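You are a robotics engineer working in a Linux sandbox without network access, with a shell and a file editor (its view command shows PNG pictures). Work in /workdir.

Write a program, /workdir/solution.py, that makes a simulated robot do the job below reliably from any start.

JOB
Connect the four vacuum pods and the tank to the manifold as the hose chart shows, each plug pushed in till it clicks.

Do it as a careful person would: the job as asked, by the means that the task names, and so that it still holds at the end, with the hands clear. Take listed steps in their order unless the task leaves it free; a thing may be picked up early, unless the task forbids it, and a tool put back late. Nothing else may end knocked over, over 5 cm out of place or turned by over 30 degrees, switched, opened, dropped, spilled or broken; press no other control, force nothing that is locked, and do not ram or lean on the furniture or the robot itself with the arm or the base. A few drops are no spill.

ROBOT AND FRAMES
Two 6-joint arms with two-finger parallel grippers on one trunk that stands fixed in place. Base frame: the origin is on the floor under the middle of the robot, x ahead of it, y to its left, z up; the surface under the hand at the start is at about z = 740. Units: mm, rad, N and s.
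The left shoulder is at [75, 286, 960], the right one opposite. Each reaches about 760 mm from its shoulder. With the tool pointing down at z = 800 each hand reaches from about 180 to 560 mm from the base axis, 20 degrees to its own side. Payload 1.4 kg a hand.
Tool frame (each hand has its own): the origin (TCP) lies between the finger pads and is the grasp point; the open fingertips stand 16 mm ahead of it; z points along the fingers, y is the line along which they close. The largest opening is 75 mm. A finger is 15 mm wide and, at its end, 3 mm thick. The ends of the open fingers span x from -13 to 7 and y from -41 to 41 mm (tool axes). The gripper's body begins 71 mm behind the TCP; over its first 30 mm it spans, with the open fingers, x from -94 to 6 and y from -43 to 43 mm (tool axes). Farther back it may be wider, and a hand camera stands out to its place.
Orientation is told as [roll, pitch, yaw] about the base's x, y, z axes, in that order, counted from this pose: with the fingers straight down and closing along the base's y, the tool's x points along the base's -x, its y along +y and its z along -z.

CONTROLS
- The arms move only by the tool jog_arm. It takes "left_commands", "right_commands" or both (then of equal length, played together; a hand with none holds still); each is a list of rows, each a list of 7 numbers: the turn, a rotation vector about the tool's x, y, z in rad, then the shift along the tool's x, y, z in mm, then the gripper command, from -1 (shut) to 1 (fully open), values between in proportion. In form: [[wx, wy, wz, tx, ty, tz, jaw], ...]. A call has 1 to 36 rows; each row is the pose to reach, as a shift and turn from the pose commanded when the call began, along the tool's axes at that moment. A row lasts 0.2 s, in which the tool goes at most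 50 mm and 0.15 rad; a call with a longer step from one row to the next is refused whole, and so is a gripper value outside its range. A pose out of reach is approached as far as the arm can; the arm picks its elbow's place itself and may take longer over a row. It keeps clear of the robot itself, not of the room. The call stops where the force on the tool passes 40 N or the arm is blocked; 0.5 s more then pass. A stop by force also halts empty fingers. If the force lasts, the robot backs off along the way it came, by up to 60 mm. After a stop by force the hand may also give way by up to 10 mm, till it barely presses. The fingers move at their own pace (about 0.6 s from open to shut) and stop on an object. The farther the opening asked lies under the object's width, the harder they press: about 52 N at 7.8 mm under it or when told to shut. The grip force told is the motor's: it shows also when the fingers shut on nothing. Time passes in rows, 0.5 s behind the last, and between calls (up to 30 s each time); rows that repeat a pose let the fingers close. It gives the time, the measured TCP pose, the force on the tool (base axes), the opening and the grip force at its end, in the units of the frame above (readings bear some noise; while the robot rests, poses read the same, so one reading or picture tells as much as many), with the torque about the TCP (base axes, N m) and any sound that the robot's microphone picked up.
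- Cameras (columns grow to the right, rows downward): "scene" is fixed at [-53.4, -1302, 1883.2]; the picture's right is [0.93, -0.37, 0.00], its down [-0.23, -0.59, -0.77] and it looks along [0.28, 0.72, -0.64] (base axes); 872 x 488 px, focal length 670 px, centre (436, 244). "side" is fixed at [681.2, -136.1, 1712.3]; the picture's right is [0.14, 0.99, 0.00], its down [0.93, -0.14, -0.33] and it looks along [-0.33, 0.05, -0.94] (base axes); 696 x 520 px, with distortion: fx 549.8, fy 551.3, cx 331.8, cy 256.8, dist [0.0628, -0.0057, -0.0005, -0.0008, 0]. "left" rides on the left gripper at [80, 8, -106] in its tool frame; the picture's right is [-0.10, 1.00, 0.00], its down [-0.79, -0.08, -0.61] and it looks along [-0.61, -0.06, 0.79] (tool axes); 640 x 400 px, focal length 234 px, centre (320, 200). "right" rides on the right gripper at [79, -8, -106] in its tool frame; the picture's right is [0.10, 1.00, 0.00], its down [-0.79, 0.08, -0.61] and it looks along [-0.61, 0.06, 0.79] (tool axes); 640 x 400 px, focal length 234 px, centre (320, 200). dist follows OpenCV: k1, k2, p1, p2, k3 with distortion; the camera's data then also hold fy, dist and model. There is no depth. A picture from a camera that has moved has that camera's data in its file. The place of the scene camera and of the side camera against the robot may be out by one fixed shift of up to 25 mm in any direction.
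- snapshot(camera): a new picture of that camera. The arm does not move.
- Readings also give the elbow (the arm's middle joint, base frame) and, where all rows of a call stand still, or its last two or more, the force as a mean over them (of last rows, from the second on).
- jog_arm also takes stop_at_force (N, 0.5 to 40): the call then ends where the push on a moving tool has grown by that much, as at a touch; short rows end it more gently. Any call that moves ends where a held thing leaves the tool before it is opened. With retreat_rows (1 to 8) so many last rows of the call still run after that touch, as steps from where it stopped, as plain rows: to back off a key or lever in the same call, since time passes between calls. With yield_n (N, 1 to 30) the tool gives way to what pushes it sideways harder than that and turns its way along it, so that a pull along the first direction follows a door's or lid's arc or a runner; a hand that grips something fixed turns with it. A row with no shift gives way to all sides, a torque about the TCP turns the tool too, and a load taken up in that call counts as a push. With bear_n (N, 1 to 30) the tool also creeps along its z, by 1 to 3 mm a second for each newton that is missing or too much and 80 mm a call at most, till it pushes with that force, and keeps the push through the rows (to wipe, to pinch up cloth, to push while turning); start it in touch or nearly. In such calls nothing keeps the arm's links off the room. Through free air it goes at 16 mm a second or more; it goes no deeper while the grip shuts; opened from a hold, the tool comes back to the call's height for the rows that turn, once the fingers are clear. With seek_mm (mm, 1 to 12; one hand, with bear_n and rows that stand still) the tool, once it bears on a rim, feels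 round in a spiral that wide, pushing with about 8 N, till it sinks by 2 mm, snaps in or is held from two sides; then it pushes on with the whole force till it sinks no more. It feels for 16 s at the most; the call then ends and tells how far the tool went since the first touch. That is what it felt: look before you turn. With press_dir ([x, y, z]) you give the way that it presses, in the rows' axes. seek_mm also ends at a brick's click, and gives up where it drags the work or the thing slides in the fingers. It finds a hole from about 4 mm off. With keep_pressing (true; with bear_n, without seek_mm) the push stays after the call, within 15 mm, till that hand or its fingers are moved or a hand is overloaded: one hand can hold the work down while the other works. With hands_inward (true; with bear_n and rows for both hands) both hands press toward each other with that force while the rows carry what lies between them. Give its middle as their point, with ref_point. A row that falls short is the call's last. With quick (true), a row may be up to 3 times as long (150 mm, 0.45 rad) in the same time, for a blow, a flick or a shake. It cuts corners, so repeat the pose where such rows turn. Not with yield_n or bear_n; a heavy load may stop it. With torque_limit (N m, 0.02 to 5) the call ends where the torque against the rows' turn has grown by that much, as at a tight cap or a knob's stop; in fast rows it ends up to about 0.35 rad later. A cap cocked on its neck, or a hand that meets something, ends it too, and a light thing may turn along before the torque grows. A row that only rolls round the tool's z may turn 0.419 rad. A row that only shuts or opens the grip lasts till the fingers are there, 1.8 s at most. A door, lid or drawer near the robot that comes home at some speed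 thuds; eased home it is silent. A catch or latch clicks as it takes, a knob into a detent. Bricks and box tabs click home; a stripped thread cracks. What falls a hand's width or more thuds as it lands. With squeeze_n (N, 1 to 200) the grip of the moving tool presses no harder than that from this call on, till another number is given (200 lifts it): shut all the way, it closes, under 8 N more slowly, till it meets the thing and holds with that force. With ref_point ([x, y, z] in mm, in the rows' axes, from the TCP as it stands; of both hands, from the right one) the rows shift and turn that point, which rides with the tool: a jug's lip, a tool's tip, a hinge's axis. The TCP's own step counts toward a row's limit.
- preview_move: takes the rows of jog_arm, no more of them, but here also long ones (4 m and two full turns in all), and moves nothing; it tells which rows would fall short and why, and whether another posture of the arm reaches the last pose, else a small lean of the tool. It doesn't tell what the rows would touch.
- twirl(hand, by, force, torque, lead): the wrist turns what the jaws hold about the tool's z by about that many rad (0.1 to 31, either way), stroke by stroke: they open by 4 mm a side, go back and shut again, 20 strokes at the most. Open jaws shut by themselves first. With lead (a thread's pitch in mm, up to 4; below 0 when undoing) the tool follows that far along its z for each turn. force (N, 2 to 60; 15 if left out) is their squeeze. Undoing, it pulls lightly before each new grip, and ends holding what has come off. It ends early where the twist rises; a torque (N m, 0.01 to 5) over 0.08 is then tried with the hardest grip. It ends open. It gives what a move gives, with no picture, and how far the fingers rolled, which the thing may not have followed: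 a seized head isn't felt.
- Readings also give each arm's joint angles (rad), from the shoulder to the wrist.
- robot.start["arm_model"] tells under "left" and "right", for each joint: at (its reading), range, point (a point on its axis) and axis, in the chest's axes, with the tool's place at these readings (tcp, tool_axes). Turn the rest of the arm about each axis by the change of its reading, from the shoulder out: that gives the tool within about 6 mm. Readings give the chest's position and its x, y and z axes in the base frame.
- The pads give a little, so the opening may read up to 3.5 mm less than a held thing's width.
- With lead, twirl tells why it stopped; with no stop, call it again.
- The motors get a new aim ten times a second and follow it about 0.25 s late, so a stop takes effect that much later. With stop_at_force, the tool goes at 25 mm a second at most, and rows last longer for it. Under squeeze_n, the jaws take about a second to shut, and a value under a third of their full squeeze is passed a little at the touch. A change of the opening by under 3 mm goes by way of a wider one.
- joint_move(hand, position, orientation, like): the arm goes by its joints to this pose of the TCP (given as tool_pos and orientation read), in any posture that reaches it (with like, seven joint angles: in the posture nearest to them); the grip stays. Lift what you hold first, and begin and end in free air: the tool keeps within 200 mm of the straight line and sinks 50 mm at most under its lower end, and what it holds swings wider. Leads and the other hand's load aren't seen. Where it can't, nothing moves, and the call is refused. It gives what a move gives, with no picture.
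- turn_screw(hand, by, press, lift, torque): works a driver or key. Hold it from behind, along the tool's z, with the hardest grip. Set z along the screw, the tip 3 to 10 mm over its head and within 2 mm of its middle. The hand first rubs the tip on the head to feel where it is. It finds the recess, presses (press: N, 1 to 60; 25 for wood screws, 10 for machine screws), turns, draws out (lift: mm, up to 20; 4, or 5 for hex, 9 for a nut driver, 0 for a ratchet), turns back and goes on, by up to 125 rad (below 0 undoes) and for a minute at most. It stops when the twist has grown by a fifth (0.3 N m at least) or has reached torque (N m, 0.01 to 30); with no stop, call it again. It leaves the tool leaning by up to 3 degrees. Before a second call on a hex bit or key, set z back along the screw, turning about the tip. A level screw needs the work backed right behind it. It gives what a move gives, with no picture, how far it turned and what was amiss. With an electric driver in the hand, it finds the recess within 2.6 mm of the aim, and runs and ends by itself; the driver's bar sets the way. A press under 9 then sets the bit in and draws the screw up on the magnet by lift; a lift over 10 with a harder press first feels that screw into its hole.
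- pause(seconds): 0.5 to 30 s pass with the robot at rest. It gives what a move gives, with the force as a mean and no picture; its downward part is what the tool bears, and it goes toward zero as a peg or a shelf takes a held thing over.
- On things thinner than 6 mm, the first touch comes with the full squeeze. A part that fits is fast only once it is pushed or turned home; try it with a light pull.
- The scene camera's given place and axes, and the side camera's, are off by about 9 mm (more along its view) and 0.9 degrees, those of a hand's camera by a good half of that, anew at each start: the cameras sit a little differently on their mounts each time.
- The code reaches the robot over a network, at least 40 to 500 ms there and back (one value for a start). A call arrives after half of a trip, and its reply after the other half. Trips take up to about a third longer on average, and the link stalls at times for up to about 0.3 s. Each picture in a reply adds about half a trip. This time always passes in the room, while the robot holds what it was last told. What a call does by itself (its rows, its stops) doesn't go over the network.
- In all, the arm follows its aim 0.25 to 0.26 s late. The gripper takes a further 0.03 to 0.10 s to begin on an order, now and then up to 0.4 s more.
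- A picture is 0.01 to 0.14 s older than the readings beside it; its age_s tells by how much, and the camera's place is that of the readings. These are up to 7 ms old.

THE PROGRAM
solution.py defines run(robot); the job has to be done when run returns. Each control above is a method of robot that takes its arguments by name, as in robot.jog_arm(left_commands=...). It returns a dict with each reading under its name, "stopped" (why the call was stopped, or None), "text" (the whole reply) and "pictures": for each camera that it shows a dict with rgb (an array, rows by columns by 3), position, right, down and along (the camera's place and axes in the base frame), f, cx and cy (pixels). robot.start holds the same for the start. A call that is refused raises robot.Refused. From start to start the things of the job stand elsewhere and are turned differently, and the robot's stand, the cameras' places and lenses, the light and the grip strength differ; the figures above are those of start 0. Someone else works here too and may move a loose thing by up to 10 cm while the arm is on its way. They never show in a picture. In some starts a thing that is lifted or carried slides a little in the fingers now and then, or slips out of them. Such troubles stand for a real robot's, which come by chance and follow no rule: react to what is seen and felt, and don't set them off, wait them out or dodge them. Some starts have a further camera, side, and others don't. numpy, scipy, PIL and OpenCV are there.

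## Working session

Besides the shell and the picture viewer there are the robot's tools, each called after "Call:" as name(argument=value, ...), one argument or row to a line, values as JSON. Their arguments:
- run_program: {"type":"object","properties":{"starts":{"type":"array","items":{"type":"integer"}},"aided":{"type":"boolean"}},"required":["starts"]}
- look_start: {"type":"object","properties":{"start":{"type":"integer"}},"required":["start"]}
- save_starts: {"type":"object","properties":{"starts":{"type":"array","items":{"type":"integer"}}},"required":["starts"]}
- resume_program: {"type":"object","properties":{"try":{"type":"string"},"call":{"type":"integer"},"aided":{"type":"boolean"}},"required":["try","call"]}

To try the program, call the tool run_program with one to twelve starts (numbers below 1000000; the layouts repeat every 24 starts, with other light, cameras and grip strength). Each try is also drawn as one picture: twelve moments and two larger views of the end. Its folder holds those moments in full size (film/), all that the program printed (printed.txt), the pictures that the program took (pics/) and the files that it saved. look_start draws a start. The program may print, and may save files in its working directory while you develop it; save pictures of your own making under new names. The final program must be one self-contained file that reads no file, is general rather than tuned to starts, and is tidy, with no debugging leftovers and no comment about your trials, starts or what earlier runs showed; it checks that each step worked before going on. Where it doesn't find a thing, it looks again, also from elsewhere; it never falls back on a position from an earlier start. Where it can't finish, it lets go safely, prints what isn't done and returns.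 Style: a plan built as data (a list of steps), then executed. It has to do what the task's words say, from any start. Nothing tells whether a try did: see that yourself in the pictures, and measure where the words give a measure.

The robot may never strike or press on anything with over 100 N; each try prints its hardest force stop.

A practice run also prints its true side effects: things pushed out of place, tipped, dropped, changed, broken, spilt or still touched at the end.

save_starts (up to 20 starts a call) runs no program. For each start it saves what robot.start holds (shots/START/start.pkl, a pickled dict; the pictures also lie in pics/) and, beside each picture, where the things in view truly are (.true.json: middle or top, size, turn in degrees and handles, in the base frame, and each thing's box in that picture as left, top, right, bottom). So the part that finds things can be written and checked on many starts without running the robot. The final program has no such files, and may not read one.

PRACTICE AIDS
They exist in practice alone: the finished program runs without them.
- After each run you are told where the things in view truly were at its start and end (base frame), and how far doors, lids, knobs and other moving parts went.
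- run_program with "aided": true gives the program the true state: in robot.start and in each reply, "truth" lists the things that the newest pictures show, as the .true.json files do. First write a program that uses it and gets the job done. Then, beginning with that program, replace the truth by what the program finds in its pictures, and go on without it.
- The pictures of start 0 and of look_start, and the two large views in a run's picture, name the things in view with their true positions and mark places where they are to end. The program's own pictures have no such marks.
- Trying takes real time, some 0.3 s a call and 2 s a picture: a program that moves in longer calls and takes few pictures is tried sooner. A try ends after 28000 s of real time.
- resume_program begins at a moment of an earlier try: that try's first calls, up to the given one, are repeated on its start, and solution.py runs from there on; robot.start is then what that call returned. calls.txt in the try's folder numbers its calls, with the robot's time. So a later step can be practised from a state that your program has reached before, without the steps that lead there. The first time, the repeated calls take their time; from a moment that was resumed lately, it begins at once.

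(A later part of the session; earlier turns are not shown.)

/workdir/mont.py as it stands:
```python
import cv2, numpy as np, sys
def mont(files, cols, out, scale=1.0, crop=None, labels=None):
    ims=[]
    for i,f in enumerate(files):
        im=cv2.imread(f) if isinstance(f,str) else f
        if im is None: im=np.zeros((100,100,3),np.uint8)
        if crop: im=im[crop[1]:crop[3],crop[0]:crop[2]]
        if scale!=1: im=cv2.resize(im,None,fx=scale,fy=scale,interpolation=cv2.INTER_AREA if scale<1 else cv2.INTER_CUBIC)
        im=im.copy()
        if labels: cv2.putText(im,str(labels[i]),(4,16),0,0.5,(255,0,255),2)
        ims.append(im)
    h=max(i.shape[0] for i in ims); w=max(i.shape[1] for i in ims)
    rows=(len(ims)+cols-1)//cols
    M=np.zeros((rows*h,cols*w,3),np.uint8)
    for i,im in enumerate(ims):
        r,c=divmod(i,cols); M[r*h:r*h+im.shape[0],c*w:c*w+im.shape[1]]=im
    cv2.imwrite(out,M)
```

```bash
cd /workdir && cat src/h_grasp.py src/i_bench.py
```

```text
# ---------------------------------------------------------------- ways to take a plug

AHEAD = 12.0  # a held plug's middle lies this far before the TCP
LEAN = np.radians(35)
TANK_LEAN = np.radians(42)  # keeps the fingers' roots off the tank
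FIXTURES = [(PORTS[name], half_width, height) for name, half_width, height in (
    ("POD 1", 36, 60), ("POD 2", 36, 60), ("C", 114, 60), ("POD 3", 36, 60), ("POD 4", 36, 60), ("TANK", 38, 145))]
CHEST = (165, 470, 850)  # the hand is kept out of this corner of the robot
CAMERA_BOX = np.array([(x, y, z) for x in (-30, 0, 30) for y in (-22, 22) for z in (0, -21, -42)], float)
HOVER = 80 * UP


def holding(place, axes, tilt):
    """The pose of a hand that holds a plug lying so, with the fingertips just clear of the bench."""
    above = FINGERTIP[0] * np.sin(tilt) + FINGERTIP[2] * np.cos(tilt) - PLUG[2] + 1
    return pose_at(place + axes @ [-AHEAD * min(1, tilt / LEAN), 0, above], *tool_angles(axes @ tool_axes(0, tilt)))


def hand_points(arm, pose, opening):
    levels = (FINGER + [0, opening / 2, 0]).reshape(-1, 4, 3)
    finger = np.vstack([np.linspace(a, b, 5).reshape(-1, 3) for a, b in zip(levels, levels[1:])])
    points = np.vstack([finger, finger * [1, -1, 1], PALM, arm.camera_place + CAMERA_BOX @ arm.camera_axes.T])
    return pose[:3] + points @ tool_axes(*pose[3:]).T


def clearance(row, points):
    """How far the points keep from the robot, the fixtures, the plugs in them and what stands behind."""
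    local = (points - row.port("C")) @ euler(0, 0, row.yaw) + (PORT_HEIGHT - TABLE) * UP
    boxes = [((40, y, height / 2), (40, half_width, height / 2)) for y, half_width, height in FIXTURES]
    boxes += [((-25, PORTS[name], PORT_HEIGHT - TABLE), (25, 8, 8)) for name in row.filled]
    boxes += [((330, 0, 140), (200, 900, 140))]
    middles, halves = np.array(boxes).transpose(1, 0, 2)
    return min((np.abs(local[:, None] - middles) - halves).max(2).min(), (np.abs(points) - CHEST).max(1).min())


class Grasp(namedtuple("Grasp", "arm tilt skew roll backward")):
    """How an arm takes a plug. Where skew or roll differ from zero, the fingers turn the plug."""

    @property
    def opening(self):
        return 28 + 20 * abs(self.skew)

    @property
    def cost(self):
        return 5 * abs(self.skew) + 8 * abs(self.roll)

    def pose(self, plug):
        pose = holding(plug.place, euler(self.roll, 0, plug.yaw + self.skew + np.pi * self.backward), self.tilt)
        return shifted(pose, 8 * abs(self.roll) * UP)

    def suits(self, row, plug, margin):
        pose = self.pose(plug)
        return (clearance(row, hand_points(self.arm, pose, self.opening)) > margin
                and self.arm.chain.reaches(pose) and self.arm.chain.reaches(shifted(pose, HOVER)))


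def lean_for(port):
    return TANK_LEAN if port == "TANK" else LEAN


def plugging_grasps(arms, row, port):
    """The grasps with which a plug can go into the port, the plainest and nearest first."""
    place, axes = row.port(port), euler(0, 0, row.yaw)
    poses = [holding(place + axes @ offset, axes, lean_for(port)) for offset in ([-80, 0, 40], [-65, 0, 0], [5, 0, 0])]
    able = [arm for arm in arms if all(arm.chain.reaches(pose) for pose in poses)]
    grasps = [Grasp(arm, lean_for(port), skew, roll, False)
              for arm in able for skew in (0, 0.2, -0.2, 0.42, -0.42) for roll in (0, 0.3, -0.3)]
    return sorted(grasps, key=lambda grasp: (grasp.cost, -SIDES[grasp.arm.side] * place[1]))


def moving_grasps(arms, near):
    """The grasps with which a plug or a piece of hose can be laid elsewhere."""
    return [Grasp(arm, tilt, 0, roll, backward) for roll in (0, 0.3, -0.3) for tilt in (0.15, 0.5) for backward in (False, True)
            for arm in sorted(arms, key=lambda arm: -SIDES[arm.side] * near[1])]


def find_grasp(row, grasps, plug, margin=4.0):
    return next((grasp for grasp in grasps if grasp.suits(row, plug, margin)), None)
# ---------------------------------------------------------------- what lies on the bench

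Step = namedtuple("Step", "colour port other_port")
# What to do next for a step: take the thing in one of the grasps, then plug it in or shift it `by` x, y, z and yaw.
Move = namedtuple("Move", "cost step thing grasps by")

SHIFT_COST = 4.0
PIECE_COST = 5.0


def outward(step):
    """Whether the step's port is the left (1) or the right (-1) one of its hose."""
    return np.sign(PORTS[step.port] - PORTS[step.other_port])


def seated_plug(row, colour, port):
    return Plug(colour, row.port(port) - (PLUG[0] + 1.5) * row.inward, euler(0, 0, row.yaw), 1)


def loose_plugs(row, view, colour, near=None):
    """The plugs of a colour that the view shows lying on the bench."""
    seats = np.reshape([seated_plug(row, colour, port).place for port in row.filled], (-1, 3))

    def wanted(places):
        in_port = (np.linalg.norm(np.cross(seats - view.place, unit(places - view.place)[:, None]), axis=2) < 14).any(1)
        return (row.depth(places) < 0) & ~in_port & (near is None or np.linalg.norm(places - near, axis=1) < 45)

    return spot_plugs(view, colour, wanted)


def moved(thing, by, pivot):
    """The thing as it lies after a shift and a turn about the pivot."""
    swing = euler(0, 0, by[3])
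    return thing._replace(place=pivot + by[:3] + swing @ (thing.place - pivot), axes=swing @ thing.axes)


class Bench:
    """The loose plugs that some views show, and the moves that they allow."""

    def __init__(self, row, grasps, arms, failures):
        self.row, self.grasps, self.arms, self.failures = row, grasps, arms, failures
        self.views, self.plugs = [], []

    def add(self, view, colours):
        self.views.append(view)
        self.plugs += [plug for colour in colours for plug in loose_plugs(self.row, view, colour) if plug.fit > CREDIBLE]

    def end(self, colour, side):
        """The left or right plug of a loose hose."""
        middle = self.row.port("D")[1]
        plugs = [plug for plug in self.plugs if plug.colour == colour and side * (np.sin(plug.yaw) + (plug.place[1] - middle) / 800) > 0]
        return max(plugs, key=lambda plug: plug.fit, default=None)

    def ends(self, step):
        """The plug that belongs in the step's port and the hose's other plug; None for one not seen."""
        if step.other_port not in self.row.filled:
            return self.end(step.colour, outward(step)), self.end(step.colour, -outward(step))
        other = seated_plug(self.row, step.colour, step.other_port)
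        plugs = [plug for plug in self.plugs if plug.colour == step.colour and np.linalg.norm(plug.place - other.place) < HOSE_LENGTH + 50]
        return max(plugs, key=lambda plug: plug.fit, default=None), other

    def distance(self, colour):
        """How far a loose hose lies from the row."""
        return np.mean([-self.row.depth(plug.place) for plug in (self.end(colour, -1), self.end(colour, 1)) if plug] or 150)

    def slack_cost(self, step, place):
        """A plug brought near to a loose other end pushes the hose about, perhaps off the bench."""
        other = self.ends(step)[1]
        if step.other_port in self.row.filled:
            return 0.0
        if not other:
            return 6.0 * (step.port in MANIFOLD)
        return max(0, 450 - np.linalg.norm(other.place - place)) / 30 * (1 + max(0, 340 - other.place[0]) / 30)

    def trouble(self, thing):
        """The cost of what may hinder the fingers at a thing: other hoses, and whatever did so before."""
        failed = sum(type(other) is type(thing) and other.colour == thing.colour and np.linalg.norm(other.place - thing.place) < 40
                     for other in self.failures)
        held = thing.at([-4, 0, 0])
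        beside = [np.cross(self.row.inward, held - self.row.port(port))[2] for port in self.row.filled]
        under_hose = -self.row.depth(held) < 110 and min(np.abs(beside), default=np.inf) < 22
        return (80 if isinstance(thing, Piece) else 40) * clutter(self.views, thing) + 5 * failed + 6 * under_hose

    def plugging(self, step):
        """The move that takes the step's plug straight to its port, if there is one."""
        plug = self.ends(step)[0]
        grasp = plug and find_grasp(self.row, self.grasps[step.port], plug)
        if not grasp:
            return None
        cost = grasp.cost + self.trouble(plug) + self.slack_cost(step, self.row.port(step.port))
        return Move(cost, step, plug, [other for other in self.grasps[step.port] if other.arm is grasp.arm], None)

    def pieces(self, end, length):
        """Plain pieces of the hose behind a plug, each with its distance from the plug."""
        path = follow_hose(self.views, end, length)
        path = path[:np.cumsum(path[:, 4] - 0.25).argmax() + 1]
        return [(28 + 8.0 * k, Piece(end.colour, np.r_[path[k, :2], LYING], euler(0, 0, path[k, 3] + np.pi), 1))
                for k in range(2, len(path) - 1, 2) if path[k - 2:k + 2, 4].min() > 0.45]

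    def landings(self, step, plug, hold):
        """Shifts of the hold that leave the plug lying well, each with its cost and the plug as it will lie."""
        other = self.ends(step)[1]
        for ahead, aside in product(range(-90, 301, 30), range(-150, 151, 30)):
            # A hose drawn aside by its end turns that way.
            by = np.r_[hold.axes @ [ahead, aside, 0], np.arctan(1.2 * aside / (220 + max(ahead, 0)))]
            laid = moved(plug, by, hold.place)
            if np.hypot(ahead, aside) < 55 or laid.place[0] < 270 or self.row.depth(laid.place) > -55 or abs(laid.place[1]) > 490:
                continue
            span, old_span = (np.linalg.norm(end.place - other.place) if other else 0 for end in (laid, plug))
            if step.other_port in self.row.filled and span > max(old_span - 10, 400):
                continue
            yield abs(ahead) / 120 + abs(aside) / 70 + max(-ahead, 0) / 40 * (step.other_port not in self.row.filled), by, laid

    def shifting(self, step, limit):
        """The cheapest move, below the limit, that brings the step's plug where it can be taken."""
        plug, plain = self.ends(step)[0], [grasp for grasp in self.grasps[step.port] if not grasp.cost]
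        base = SHIFT_COST + self.slack_cost(step, self.row.port(step.port))
        pieces = self.pieces(plug, 100 if step.other_port in self.row.filled else 260)
        holds = [(self.trouble(plug), plug)] + [(PIECE_COST + way / 80 + self.trouble(piece), piece) for way, piece in pieces]
        best = None
        for cost, hold in sorted(holds, key=lambda hold: hold[0]):
            grasps = [grasp for grasp in moving_grasps(self.arms, hold.place) if base + cost < limit and grasp.suits(self.row, hold, 6)]
            landings = [(extra + self.trouble(laid) / 2, by, laid) for extra, by, laid in self.landings(step, plug, hold)] if grasps else []
            for extra, by, laid in sorted(landings, key=lambda landing: landing[0]):
                if base + cost + extra >= limit:
                    break
                grasp = find_grasp(self.row, plain, laid, 15) and find_grasp(self.row, grasps, moved(hold, by, hold.place), 8)
                if grasp:
                    limit = base + cost + extra
                    best = Move(limit, step, hold, [grasp._replace(roll=roll) for roll in (0, 0.3, -0.3)], by)
        return best

    def drawing(self, step, limit):
        """The cheapest move, below the limit, that draws a hose back so that its hidden plug may come to light."""
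        other = self.ends(step)[1]
        pieces = [(2 * SHIFT_COST + PIECE_COST + (HOSE_LENGTH - way) / 80 + self.trouble(piece), way, piece)
                  for way, piece in self.pieces(other, HOSE_LENGTH) if way > 200] if other else []
        for cost, way, piece in sorted(pieces, key=lambda hold: hold[0]):
            by = np.r_[min(60 + (HOSE_LENGTH - way) / 3, 140) * piece.axes[:, 0], 0]
            by[0] = np.clip(by[0], 280 - piece.place[0], -90 - self.row.depth(piece.place))
            for grasp in moving_grasps(self.arms, piece.place) if cost < limit else []:
                if grasp.suits(self.row, piece, 8) and grasp.suits(self.row, moved(piece, by, piece.place), 8):
                    return Move(cost, step, piece, [grasp._replace(roll=roll) for roll in (0, 0.3, -0.3)], by)
        return None

    def best_move(self, step, limit):
        """The cheapest move for a step, if one costs less than the limit."""
        direct = self.plugging(step)
        direct = direct if direct and direct.cost < limit else None
        limit = direct.cost if direct else limit
        if limit <= SHIFT_COST + 1:
            return direct
        return (self.ends(step)[0] and self.shifting(step, limit)) or direct or self.drawing(step, limit)

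    def resting_place(self, move, grasp):
        """Where a plug that won't go in can be put down without pushing its hose toward the edge."""
        port, yaw = self.row.port(move.step.port), wrap(move.thing.yaw)
        spots = [move.thing._replace(place=np.r_[port[:2] + [-back, aside], LYING], axes=euler(0, 0, part * yaw))
                 for part in (0.8, 0.4) for back in (70, 100) for aside in np.sign(yaw) * np.array([30, 60, 0, 90])]
        spots = [spot for spot in sorted(spots, key=lambda spot: round(self.trouble(spot))) if grasp.suits(self.row, spot, 8)]
        return (spots + [move.thing])[0]
```

```bash
cd /workdir && cat src/c_view.py src/d_map.py src/f_chart.py
```

```text
# ---------------------------------------------------------------- pictures

HUES = {"red": 2, "yellow": 52, "green": 133, "blue": 219}
FAINT = {"red": 0.26, "yellow": 0.3, "green": 0.15, "blue": 0.26, "black": 0.2}  # the least ink of a hose
COLOURS = [*HUES, "black"]
FINGERTIP = np.array([6.5, 1.55, 15.5])  # rear corner of a fingertip, y counted from its pad
FINGER = np.array([(x, y, z) for xs, ys, z in (((-5, 6.5), (1.2, 3.5), 15.5), ((-33, 6.5), (1.2, 12), -20),
                                               ((-66, 6.5), (1.2, 24), -45), ((-90, 6.5), (1.2, 30), -68))
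                   for x in xs for y in ys], float)
PALM = np.array([(x, y, z) for x in (-94, 8) for y in (-62, 62) for z in (-68, -125)], float)


def sample(image, pixels):
    """Image values at sub-pixel places; NaN outside the picture."""
    grid = pixels.reshape(-1, pixels.shape[-2], 2).astype(np.float32)
    values = cv2.remap(np.ascontiguousarray(image), grid, None, cv2.INTER_LINEAR, borderMode=cv2.BORDER_CONSTANT, borderValue=[np.nan] * 4)
    return values.reshape(pixels.shape[:-1] + image.shape[2:])


def bench_white(rgb):
    """The colour of the bare bench in a picture that looks down on it."""
    pixels = rgb[:160:3, ::3].reshape(-1, 3).astype(np.float32)
    return np.median(pixels[pixels.min(1) >= np.median(pixels.min(1))], axis=0)


class View:
    """A hand camera's picture, scaled so that the bench is white, and where it was taken."""

    def __init__(self, picture, arm):
        self.arm, self.q, self.gap = arm, arm.q, arm.gap
        self.rgb = picture["rgb"].astype(np.float32) / arm.white
        self.hue, self.saturation, self.value = cv2.split(cv2.cvtColor(self.rgb, cv2.COLOR_RGB2HSV))
        self.chroma = self.saturation * self.value
        self.focus = picture["f"]
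        self.centre = np.array([picture["cx"], picture["cy"]]) - 0.5
        self.place = self.axes = self.tool_place = self.tool_axes = self.blind = None
        self.inks, self.shares, self.stacks, self.ports = {}, {}, {}, []

    @property
    def eye(self):
        """The camera's place in the tool's frame."""
        return (self.place - self.tool_place) @ self.tool_axes

    def project(self, points):
        local = (points - self.place) @ self.axes
        return local[..., :2] / np.maximum(local[..., 2:], 1) * self.focus + self.centre

    def rays(self, pixels):
        flat = (pixels - self.centre) / self.focus
        return np.concatenate([flat, np.ones_like(flat[..., :1])], -1) @ self.axes.T

    def on_plane(self, pixels, point, normal):
        """Where the pixels' rays meet a plane; NaN where they don't."""
        rays = self.rays(pixels)
        reach = ((point - self.place) @ normal) / (rays @ normal + 1e-12)
        return self.place + rays * np.where(reach > 0, reach, np.nan)[..., None]

    def at(self, image, points):
        """Image values where the points show; NaN behind the gripper."""
        pixels = self.project(points)
        values = sample(image, pixels)
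        values[~(sample(self.blind, pixels) < 0.5)] = np.nan
        return values

    def in_hand(self, image, points):
        """Image values at points given in the tool's frame."""
        return sample(image, self.project(self.tool_place + points @ self.tool_axes.T))

    def fingertips(self):
        return self.tool_place + ((FINGERTIP + [0, self.gap / 2, 0]) * [[1, -1, 1], [1, 1, 1]]) @ self.tool_axes.T

    def mask_gripper(self):
        """Marks the pixels that the hand itself covers."""
        self.blind = np.zeros(self.value.shape, np.float32)
        fingers = [(FINGER + [0, self.gap / 2, 0]) * [1, side, 1] for side in (-1, 1)]
        for part in [f[k:k + 8] for f in fingers for k in (0, 4, 8)] + [PALM]:
            pixels = self.project(self.tool_place + part @ self.tool_axes.T)
            cv2.fillConvexPoly(self.blind, cv2.convexHull(pixels.round().astype(np.int32)), 1)
        self.blind = cv2.dilate(self.blind, np.ones((3, 3)))
        self.blind[[0, -1]] = self.blind[:, [0, -1]] = 1

    def ink(self, colour):
        """How strongly each pixel has this hose colour: 0 on the bench, about 0.4 on a plug."""
        if colour not in self.inks:
            if colour == "black":
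                wide = cv2.copyMakeBorder(cv2.blur(self.value, (5, 5)), *[30] * 4, cv2.BORDER_REPLICATE)
                ground = cv2.morphologyEx(wide, cv2.MORPH_CLOSE, np.ones((55, 55)))[30:-30, 30:-30]
                shade = self.value / np.clip(ground, 0.1, 1.1)
                self.inks[colour] = np.clip(0.8 - shade, 0, 0.45) * np.clip(3 - self.chroma / 0.04, 0, 1) * (ground > 0.4)
            else:
                self.inks[colour] = self.chroma * (np.abs((self.hue - HUES[colour] + 180) % 360 - 180) < 19)
        return self.inks[colour]

    def share(self, colour):
        """How much of each pixel a thing of this hose colour fills, from 0 to 1."""
        if colour not in self.shares:
            ink = self.ink(colour)
            if colour == "black":
                self.shares[colour] = np.clip(2.4 * ink + 0.12, 0, 1) * (ink > 0)
            else:
                full = cv2.dilate(ink, np.ones((5, 5)))
                self.shares[colour] = np.clip(ink / np.maximum(full, 0.01), 0, 1) * (full > FAINT[colour])
        return self.shares[colour]

    def layers(self, colour):
        """The ink of a colour, and how much of each pixel the other hoses fill."""
        if colour not in self.stacks:
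            others = [np.clip(2 * self.ink(other) / FAINT[other] - 1.4, 0, 1) for other in COLOURS if other != colour]
            self.stacks[colour] = np.dstack([self.ink(colour), np.max(others, axis=0)])
        return self.stacks[colour]


def find_fingertips(views):
    """Pixels of the open fingers' tips, from pictures in which only the background differs."""
    view, value = views[-1], np.max([np.minimum(view.value, 0.9) for view in views], axis=0)
    solid = cv2.morphologyEx((value < 0.5).astype(np.uint8), cv2.MORPH_OPEN, np.ones((9, 9)))
    found = []
    for u, v in view.project(view.fingertips()).astype(int):
        rows, columns = np.nonzero(solid[v - 25:v + 50, u - 35:u + 35])
        if not len(rows):
            return None
        u, v = int(columns[rows == rows.min()].mean()) + u - 35, rows.min() + v - 25
        patch = value[v - 22:v + 1, u - 14:u + 15]
        ground, finger = 0.85 * np.percentile(patch, 70), 1.2 * np.percentile(patch, 2)
        cover = np.clip((ground - patch) / max(ground - finger, 0.1), 0, 1)
        width = cover.sum(1)
        above = np.nonzero(width < 2)[0]
        if not len(above) or above[-1] > 19:
            return None
        k = above[-1]
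        across = cover[k + 1:k + 3].sum(0)
        found.append([u - 14 + across @ np.arange(29) / across.sum(), v - 22 + k + (2 - width[k]) / (width[k + 1] - width[k])])
    return np.array(found)


def find_holes(view, face, normal, scales):
    """Pixels of the dark holes in brass nuts on the plane of the fixtures' faces."""
    red = cv2.GaussianBlur(view.rgb[..., 0], (0, 0), 1.2)
    rows, columns = np.nonzero((red == cv2.erode(red, np.ones((5, 5)))) & (red < 0.65) & (view.blind == 0))
    points = view.on_plane(np.c_[columns, rows].astype(float), face, normal)
    points = points[(np.abs(points[:, 2] - face[2]) < 90) & (np.linalg.norm(points - view.place, axis=1) < 620)]
    if not len(points):
        return np.zeros((0, 2))
    across = np.cross(UP, normal)
    angles = np.arange(12) * np.pi / 6
    circle = np.outer(np.cos(angles), across) + np.outer(np.sin(angles), UP)
    disc = np.vstack([radius * circle for radius in np.arange(0.5, 5.6, 0.5)])
    area = np.linalg.norm(disc, axis=1)

    def around(image, middles, radius):
        """Values on a ring; those across it stand in for any that a finger hides."""
        values = view.at(image, middles[:, None] + radius * circle)
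        return np.nan_to_num(np.where(np.isnan(values), np.roll(values, 6, axis=1), values))

    holes = []
    for scale in scales:
        near = points[around(red, points, 7 * scale).min(1) > sample(red, view.project(points)[None])[0]]
        for _ in range(5):
            if len(near):
                level = view.at(red, near[:, None] + scale * disc)
                weight = np.clip(np.percentile(level, 55, axis=1)[:, None] - level, 0, None) * area + 1e-9
                near = (near + scale * (weight @ disc) / weight.sum(1)[:, None])[np.isfinite(weight).all(1)]
        if not len(near):
            continue
        ring, core = around(view.rgb, near, 7 * scale), around(view.rgb[..., 0], near, 1.2 * scale).mean(1)
        brass = (ring[..., 0] - ring[..., 2]) / np.maximum(ring[..., 0], 0.2)
        golden = np.abs(np.median(ring[..., 1] / np.maximum(ring[..., 0], 0.01), axis=1) - 0.82) < 0.13
        score = np.minimum(np.percentile(brass, 15, axis=1), 1 - core / np.maximum(np.percentile(ring[..., 0], 15, axis=1), 0.1))
        holes += [(s, p) for s, p in zip(score[golden], view.project(near[golden])) if s > 0.2]
    kept = []
    for _, pixel in sorted(holes, key=lambda hole: -hole[0]):
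        if all(np.linalg.norm(pixel - other) > 6 for other in kept):
            kept.append(pixel)
    return np.array(kept).reshape(-1, 2)


# ---------------------------------------------------------------- the fixtures and the arms' errors

# The ports from the robot's left to its right, as they stand and as the chart draws them,
# with their places along the row.
PORTS = {"POD 1": 320, "POD 2": 215, "A": 90, "B": 45, "C": 0, "D": -45, "IN": -90,
         "POD 3": -195, "POD 4": -295, "TANK": -395}
MANIFOLD = ("A", "B", "C", "D", "IN")
PORT_HEIGHT = TABLE + 31


class Map:
    """Kalman filter over each arm's errors and the place of the row of ports.

    An arm has 18 states: fixed joint offsets, joint offsets that wander with the posture,
    and the shift and turn of the camera on its mount. The row has three: x, y and yaw.
    """

    BASE = {"right": 0, "left": 18}
    WANDER = 0.004

    def __init__(self):
        arm = [0.03] * 6 + [self.WANDER] * 6 + [3.5, 3.5, 7] + [0.01] * 3
        self.state = np.r_[np.zeros(36), 500, 0, 0]
        self.cov = np.diag(np.square(arm + arm + [80, 200, 0.03]))
        self.last_posture = {}
        self.row_found = False
        self.filled = set()

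    @property
    def open_ports(self):
        return [name for name in PORTS if name not in self.filled]

    @property
    def yaw(self):
        return self.state[38]

    @property
    def inward(self):
        return heading(self.yaw)

    def depth(self, point):
        """How far a point lies beyond the line of the ports."""
        return (point - self.port("C")) @ self.inward

    def port(self, name):
        return self.ports([name])[0]

    def ports(self, names, state=None):
        x, y, yaw = (self.state if state is None else state)[36:]
        return [x, y, PORT_HEIGHT] + np.outer([PORTS[name] for name in names], heading(yaw + np.pi / 2))

    def offsets(self, side):
        base = self.BASE[side]
        return self.state[base:base + 6] + self.state[base + 6:base + 12]

    def moved(self, side, q):
        """Lets the wandering offsets fade by how far the arm went since its last picture."""
        way = np.linalg.norm(q - self.last_posture.get(side, q))
        self.last_posture[side] = q
        keep, part = 0.93 * np.exp(-way / 1.5), np.arange(6) + self.BASE[side] + 6
        self.state[part] *= keep
        self.cov[part] *= keep
        self.cov[:, part] *= keep
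        self.cov[part, part] += (1 - keep ** 2) * self.WANDER ** 2

    def place(self, view, state):
        """Sets the view's pose; returns how the camera's shift and turn depend on the state."""
        arm, base = view.arm, self.BASE[view.arm.side]
        errors = state[base:base + 18]
        view.tool_place, view.tool_axes, jacobian = arm.chain.solve(view.q + errors[:6] + errors[6:12])
        lever = view.tool_axes @ (arm.camera_place + arm.camera_axes @ errors[12:15])
        view.place, view.axes = view.tool_place + lever, view.tool_axes @ turn(errors[15:]) @ arm.camera_axes
        jacobian[:3] += np.cross(jacobian[3:].T, lever).T
        slope = np.zeros((6, len(state)))
        slope[:, base:base + 12] = np.hstack([jacobian, jacobian])
        slope[:3, base + 12:base + 15] = view.tool_axes @ arm.camera_axes
        slope[3:, base + 15:base + 18] = view.tool_axes
        return slope

    @staticmethod
    def pixel_slopes(view, camera_slope, points):
        """How the points' pixels depend on the state through the camera, and on the points."""
        local = (points - view.place) @ view.axes
        by_point = np.array([view.focus / max(z, 1) * np.array([[1, 0, -x / z], [0, 1, -y / z]]) @ view.axes.T
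                             for x, y, z in local])
        by_state = [a @ (np.cross(p - view.place, camera_slope[3:].T).T - camera_slope[:3]) for a, p in zip(by_point, points)]
        return np.array(by_state), by_point

    def predict_ports(self, view, state, names):
        camera_slope = self.place(view, state)
        points = self.ports(names, state)
        slopes, by_point = self.pixel_slopes(view, camera_slope, points)
        slopes[:, :, 36:38] = by_point[:, :, :2]
        slopes[:, :, 38] = np.einsum("kij,kj->ki", by_point, np.cross(UP, points - [*state[36:38], 0]))
        return view.project(points), slopes

    def predict_tips(self, view, state):
        camera_slope = self.place(view, state)
        base = self.BASE[view.arm.side]
        camera_slope[:, base:base + 12] = 0
        return view.project(view.fingertips()), self.pixel_slopes(view, camera_slope, view.fingertips())[0]

    def update(self, predict, pixels, noise, state):
        """Takes in measured pixels, iterating from a first guess of the state."""
        for _ in range(5):
            expected, slopes = predict(state)
            slopes = slopes.reshape(-1, len(state))
            spread = slopes @ self.cov @ slopes.T + np.diag(np.repeat(noise, 2) ** 2)
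            gain = np.linalg.solve(spread, slopes @ self.cov).T
            state = self.state + gain @ ((pixels - expected).ravel() + slopes @ (state - self.state))
        cov = self.cov - gain @ spread @ gain.T
        self.state, self.cov = state, (cov + cov.T) / 2

    def see_fingertips(self, views):
        """Finds how the camera sits against the fingers."""
        self.place(views[-1], self.state)
        tips = find_fingertips(views)
        if tips is not None:
            self.update(lambda state: self.predict_tips(views[-1], state), tips, [0.35, 0.35], self.state)
        return tips is not None

    def match(self, view, state, names, holes, first):
        """Grows one pairing of a port and a hole into the likeliest set of pairings."""
        expected, slopes = self.predict_ports(view, state, names)
        expected = expected + slopes @ (self.state - state)
        slopes = slopes.reshape(-1, len(state))
        cov = slopes @ self.cov @ slopes.T + np.eye(len(slopes)) * (0.8 if self.row_found else 2.0) ** 2
        pairs, total, count = [], 0.0, len(names)
        while True:
            blocks = cov.reshape(count, 2, count, 2)[range(count), :, range(count)] + 1e-6 * np.eye(2)
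            miss = holes - expected[:, None]
            misfit = np.einsum("khi,kij,khj->kh", miss, np.linalg.inv(blocks), miss)
            gain = 8 - 0.5 * np.log(np.abs(np.linalg.det(blocks)))[:, None] - 0.5 * misfit
            gain[misfit > 16] = -np.inf
            for port, hole in pairs:
                gain[port], gain[:, hole] = -np.inf, -np.inf
            port, hole = np.unravel_index(gain.argmax(), gain.shape) if pairs else first
            if gain[port, hole] == -np.inf:
                return total, pairs
            pairs.append((port, hole))
            total += gain[port, hole]
            link = cov[:, 2 * port:2 * port + 2] @ np.linalg.inv(blocks[port])
            expected = expected + (link @ miss[port, hole]).reshape(-1, 2)
            cov = cov - link @ cov[2 * port:2 * port + 2]

    def see(self, view, names):
        """Places a new view, with the help of those named open ports that show; returns their names."""
        self.moved(view.arm.side, view.q)
        self.place(view, self.state)
        view.mask_gripper()
        seen = self.see_ports(view, names) if names else []
        self.place(view, self.state)
        return seen

    def see_ports(self, view, names):
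        face, inward = self.port("C"), self.inward
        holes = find_holes(view, face, inward, (1.0,) if self.row_found else (0.8, 1.0, 1.25))
        if not len(holes):
            return []
        points = view.on_plane(holes, face, UP)
        expected = view.project(self.ports(names))
        guesses = []
        for port, hole in np.ndindex(len(names), len(holes)):
            state = self.state.copy()
            if self.row_found and np.linalg.norm(expected[port] - holes[hole]) > 70:
                continue
            if not self.row_found:
                if not 300 < points[hole, 0] < 750:
                    continue
                state[36:38] += (points[hole] - self.port(names[port]))[:2]
            guesses.append((*self.match(view, state, names, holes, (port, hole)), state))
        guesses.sort(key=lambda guess: -guess[0])
        if not guesses or len(guesses[0][1]) < (1 if self.row_found else 6):
            return []
        score, pairs, state = guesses[0]
        rivals = [other for other, other_pairs, _ in guesses if other_pairs and not set(other_pairs) & set(pairs)]
        if score < max(rivals, default=-1.0) + 3:
            return []
        seen = [names[port] for port, _ in pairs]
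        ranges = np.linalg.norm(self.ports(seen, state) - view.place, axis=1)
        self.update(lambda guess: self.predict_ports(view, guess, seen), holes[[hole for _, hole in pairs]],
                    0.25 + 0.3 * view.focus / ranges, state)
        self.row_found = True
        return seen


# ---------------------------------------------------------------- the hose chart


def read_chart(view):
    """Counts the readings of the chart: the colours of the ten lines, in the order of PORTS.

    A cut just under the drawn fixtures crosses every line once, so all cuts are tried.
    """
    readings = Counter()
    height, width = view.value.shape
    for slope in np.arange(-24, 25, 1.5):
        rgb = cv2.warpAffine(view.rgb, cv2.getRotationMatrix2D((width / 2, height / 4), slope, 1), (width, height * 2 // 3))
        rgb = cv2.blur(rgb, (1, 2))
        paper = cv2.morphologyEx(rgb, cv2.MORPH_CLOSE, np.ones((1, 9)))
        tint = rgb / np.maximum(paper, 0.05)
        ink = 1 - tint.min(2)
        lines = (ink == cv2.dilate(ink, np.ones((1, 5)))) & (ink > 0.13) & (paper.min(2) > 0.5)
        for row in np.nonzero(lines.sum(1) >= len(PORTS))[0]:
            columns = np.nonzero(lines[row])[0][::-1]
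            tints = sum(tint[row, np.clip(columns + k, 0, width - 1)] for k in (-1, 0, 1)) / 3
            hue, saturation, value = cv2.cvtColor(tints[None], cv2.COLOR_RGB2HSV)[0].T
            nearest = np.abs((hue[:, None] - [*HUES.values()] + 180) % 360 - 180).argmin(1)
            colours = np.where(saturation * value < 0.5 * (1 - value), COLOURS.index("black"), nearest)
            for first in range(len(columns) - len(PORTS) + 1):
                found, gaps = colours[first:first + len(PORTS)], -np.diff(columns[first:first + len(PORTS)])
                inner, outer = found[2:7], np.r_[found[:2], found[7:]]
                if len(set(inner)) == len(set(outer)) == len(COLOURS) and gaps[2:6].max() < np.r_[gaps[:2], gaps[6:]].min():
                    readings[tuple(COLOURS[k] for k in found)] += 1
    return readings
```

```bash
cd /workdir; cat edit.py build.py; cat dbg.py
```

```text
def P(f): return f if '.' in f else f'/workdir/src/{f}.py'
def sub(f,a,b):
    f=P(f);s=open(f).read();assert s.count(a)==1,(f,a,s.count(a));open(f,'w').write(s.replace(a,b))
def between(f,a,b,new):
    f=P(f);s=open(f).read();i=s.index(a);j=s.index(b,i+1) if b else len(s);open(f,'w').write(s[:i]+new+s[j:])
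"""build.py [final]: joins src/*.py into solution.py"""
import glob,sys,re
final='final' in sys.argv
parts=[open(f).read().strip('\n') for f in sorted(glob.glob('/workdir/src/*.py'))]
text='\n\n\n'.join(parts)+'\n'
if final: text=''.join(l for l in text.splitlines(True) if not l.rstrip().endswith('#D'))
else: text=text.replace('\nSIDES =',"\nimport sys; sys.path.insert(0,'/workdir')\nfrom dbg import begin,log,show,true,keep_view,unseated\nSIDES =",1)
compile(text,'solution.py','exec');open('/workdir/solution.py','w').write(text);print(len(text.splitlines()),'lines')
"""dev only hooks, imported by the debug build"""
import pickle,sys,os,time,numpy as np,cv2
from rec import Rec
np.set_printoptions(suppress=True,linewidth=220,precision=1,floatmode='fixed',legacy='1.25')
G={}
def begin(robot):
    r=Rec(robot);G['r']=r;G['v']=open('views.pkl','wb')
    if 'arm_model' not in r.start:
        st=pickle.load(open('/workdir/shots/0/start.pkl','rb'));s=dict(r.pause(seconds=.5));s['arm_model']=st['arm_model'];s['pictures']={}
        for k in('left','right'): s['pictures'][k]=r.snapshot(camera=k)['pictures'][k]
        r.start=s
    return r
def log(*a):
    r=G.get('r')
    if r: print('%d %.0f'%(r.n,r.t),*[('%.2f'%x if isinstance(x,float) else x) for x in a])
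def show(p):
    if p is None: return 'None'
    return '%s %s yaw %.1f pitch %.1f fit %.2f'%(p.colour,p.place,np.degrees(p.yaw),np.degrees(np.arcsin(p.axes[2,0])),p.fit)
def true(p):
    r=G.get('r');place=p.place if hasattr(p,'place') else p[:3]
    T=[t for t in (r.truth or []) if 'plug' in t['name'] and (not hasattr(p,'colour') or p.colour in t['name'])]
    if not T: return ''
    t=min(T,key=lambda t:np.linalg.norm(np.array(t['centre'])-place));c=np.array(t['centre'])
    if not hasattr(p,'colour') and 'row' in G:
        d=c-[*G['row'],772];d[1]-=min((320,215,90,45,0,-45,-90,-195,-295,-395),key=lambda y:abs(y-d[1]));d[0]+=22
        return 'REL %d %d %d t%s'%(*d,t['tilt'])
    return 'TRUE %d %d %d t%s'%(*c,t['tilt'])
def keep_view(v,body):
    r=G['r'];a=v.arm;x,y=body.map.state[36:38]
    G['row']=(min((420,470,520),key=lambda k:abs(k-x)),min((-125,-75,-25,25,75,125),key=lambda k:abs(k-y+x*body.map.yaw)))
    pickle.dump(dict(n=r.n,side=a.side,q=v.q,gap=v.gap,place=v.place,axes=v.axes,tool_place=v.tool_place,tool_axes=v.tool_axes,white=a.white,state=body.map.state.copy(),cov=body.map.cov.copy(),
      camera_place=a.camera_place,camera_axes=a.camera_axes,ports=v.ports,f=v.focus,c=v.centre+.5,truth=r.truth,filled=set(body.map.filled),rgb=cv2.imencode('.png',np.clip(v.rgb*a.white+.5,0,255).astype(np.uint8))[1]),G['v']);G['v'].flush()

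def unseated(m):
    r=G['r'];x,y=G['row'];o=[]
    P={"POD 1": 320, "POD 2": 215, "A": 90, "B": 45, "C": 0, "D": -45, "IN": -90,"POD 3": -195, "POD 4": -295, "TANK": -395}
    for t in r.truth or []:
        if 'plug' not in t['name']: continue
        c=t['centre']
        for p in m.filled:
            if abs(c[1]-y-P[p])<5 and abs(c[2]-771)<6 and x-30<c[0]<x-15.5: o.append('%s dx%d'%(p,c[0]-x+22))
        if c[2]<735: o.append('%s z%d'%(t['name'].split()[0],c[2]))
    return 'OUT '+' '.join(o) if o else ''
```

```bash
cd /workdir && cat off.py | head -60; cat t9.py; cat sm.py; ls; ls runs 2>/dev/null | tail -5
```

```text
"""offline helpers"""
import glob,sys,time,json,types
from rec import load,unpack
from mont import mont
from dbg import show
log=lambda *a:None
keep_view=log;true=unseated=lambda p:''
exec(''.join(open(f).read()+'\n' for f in sorted(glob.glob('/workdir/src/*.py'))))
np.set_printoptions(suppress=True,linewidth=200,precision=2)
def bgr(v,g=200): return np.clip(v.rgb[...,::-1]*g,0,255).astype(np.uint8).copy()
def mkview(d):
    a=types.SimpleNamespace(side=d['side'],q=d['q'],gap=d['gap'],white=d['white'],camera_place=d['camera_place'],camera_axes=d['camera_axes'])
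    v=View(dict(rgb=cv2.imdecode(d['rgb'],1),f=d['f'],cx=d['c'][0],cy=d['c'][1]),a)
    for k in('place','axes','tool_place','tool_axes','ports','n','truth','state','cov'): setattr(v,k,d[k])
    v.mask_gripper();v.map=Map();v.map.state=d['state'].copy();v.map.cov=d['cov'].copy();v.map.row_found=True;v.map.filled=d.get('filled',set());return v
def rundir(r): return glob.glob(f'/workdir/runs/*{r}')[0] if not r.startswith('/') else r
def views(r): return {d['n']:d for d in load(rundir(r),'views.pkl')}
def zoom(v,centre,size,k,pts=(),mask=False,g=200):
    c=np.round(centre).astype(int);x0,y0=c[0]-size[0]//2,c[1]-size[1]//2
    M=np.array([[k,0,-k*x0+(k-1)/2],[0,k,-k*y0+(k-1)/2]],float);im=cv2.warpAffine(bgr(v,g),M,(int(size[0]*k),int(size[1]*k)),flags=cv2.INTER_CUBIC)
    if mask:
        m=cv2.warpAffine(v.blind,M,im.shape[1::-1],flags=cv2.INTER_NEAREST).astype(np.uint8);im[cv2.morphologyEx(m,cv2.MORPH_GRADIENT,np.ones((2,2)))>0]=(255,255,0)
    for P,col in pts:
        for p in np.reshape(P,(-1,2)):
            if np.isfinite(p).all(): cv2.circle(im,tuple((M@np.r_[p,1]).round().astype(int)),1,col,-1)
    return im
"""t9.py run:n ... planner on recorded vantage views"""
from off import *
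import pickle
st=pickle.load(open('shots/0/start.pkl','rb'));arms=[Arm(st,s) for s in SIDES]
CH={'green':('POD 4','C'),'blue':('POD 2','D'),'red':('POD 3','A'),'black':('TANK','IN'),'yellow':('POD 1','B')}
plan=[Step(c,a,b) for c,(p,q) in CH.items() for a,b in((p,q),(q,p))]
for a in sys.argv[1:]:
  r,ns=a.split(':');V=views(r.replace('/','_start'))
  for n in map(int,ns.split(',')):
    ms=[max(m for m in V if m<=n+1 and V[m]['gap']>70)]
    while max([m for m in V if m<ms[-1]])>=ms[-1]-2 and V[max([m for m in V if m<ms[-1]])]['gap']>70 and len(ms)<6: ms.append(max([m for m in V if m<ms[-1]]))
    vs=[mkview(V[m]) for m in ms if V[m]['tool_axes'][0,2]<.3];m=vs[0].map;t=time.time()
    G={p:plugging_grasps(arms,m,p) for p in PORTS};b=Bench(m,G,arms,[])
    for v in vs: b.add(v,{s.colour for s in plan if s.port not in m.filled})
    print(r,n,len(vs),'views %.1fs'%(time.time()-t))
    for s in [s for s in plan if s.port not in m.filled and(s.port not in MANIFOLD or s.other_port in m.filled)]:
        t=time.time();a=b.plugging(s);c=b.best_move(s,45);e=b.ends(s)[0]
        print('  ',s.colour,s.port,e and '(%d %d %d f%.2f)'%(*e.place[:2],np.degrees(e.yaw),e.fit),a and '%.1f%s'%(a.cost,a.grasps[0].arm.side[0]),'|',c and('direct' if c.by is None else '%.1f %s (%d %d) %s t%.1f%s by %d %d %d'%(c.cost,type(c.thing).__name__,*c.thing.place[:2],c.grasps[0].arm.side[0],c.grasps[0].tilt,'b'*c.grasps[0].backward,*c.by[:2],np.degrees(c.by[3]))),'%.1fs'%(time.time()-t))
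"""sm.py run... : one line per move"""
import sys,re,glob
for r in sys.argv[1:]:
  for d in sorted(glob.glob(f'/workdir/runs/{r}*'),key=lambda d:int(d.split('start')[1])):
    print('==',d.split('/')[-1]);o=''
    for l in open(d+'/log.txt'):
        w=l.split()
        if len(w)<3: print(l.strip());continue
        k=w[2]
        if k=='MOVE': o=f"{w[0]}@{w[1]} "+l.split('MOVE ')[1].split('[')[0].replace('right','R').replace('left','L').replace('Plug ','').rsplit(' ',2)[0]+(' LAY' if ' TO ' in l else '')
        elif k=='high' and 'None' in l: o+=' high:None'
        elif k=='low':
            m=re.search(r'pitch (\S+) fit (\S+)',l);o+=' low(p%s f%s)'%(m[1],m[2]) if m else ' low:None'
        elif k=='grip': o+=' off'+w[-1][:4]
        elif k=='regrip': o+=' RE'+w[-1][:4]
        elif k=='seen' and 'OUT' in l: print('   ',w[0],l[l.index('OUT'):].strip())
        elif k=='gap': o+=' g'+w[3][:4]
        elif k=='slit': o+=' |%s%s'%(w[0],'' if w[3]=='True' else '!')
        elif k=='near' and w[3] in('-3','-4'): o+=' '+(l.split('REL ')[1].strip() if 'REL' in l else '')
        elif k=='push': o+=' SNAP' if 'snap' in l else ' x'+(l.split('REL ')[1].strip().replace(' ',',') if 'REL' in l else '')
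        elif k=='STOPPED': o+=' STOP'+('b' if 'blocked' in l else 'F' if 'force' in l else 'r')
        elif k=='MISS': o+=' MISS'
        elif k=='HEARD' and w[3]!='snap': o+=' '+w[3].upper()
        elif k=='RESULT': print(o,'=>',w[-1]);o=''
        elif k in('END','done:'): print(o,l.strip())
__pycache__
aq.py
arm1.py
build.py
calls.py
cand.pkl
cand2.pkl
cases.pkl
dbg.py
det.pkl
det2.py
detres.pkl
devlib.py
dirF.pkl
dircases.pkl
edit.py
ex.py
exp
held.pkl
hs.py
hs2.py
hv.py
hz.py
lay.pkl
lay.py
lay2.py
lg.py
mont.py
mv.py
names.py
nose.pkl
off.py
old
pf.py
pics
pq.py
pv.py
rec.py
runs
shots
sm.py
solution.py
src
start0
t1.py
t10.py
t11.py
t12.py
t13.py
t14.py
t15.py
t16.py
t17.py
t18.py
t19.py
t2.py
t20.py
t21.py
t22.py
t23.py
t24.py
t25.py
t26.py
t27.py
t28.py
t29.py
t3.py
t30.py
t31.py
t32.py
t33.py
t34.py
t35.py
t36.py
t37.py
t38.py
t4.py
t5.py
t6.py
t7.py
t8.py
t9.py
top.py
tp.py
tv.py
v
vis.pkl
vis0.py
z.py
024_start6
024_start7
024_start8
024_start9
025_start1
```

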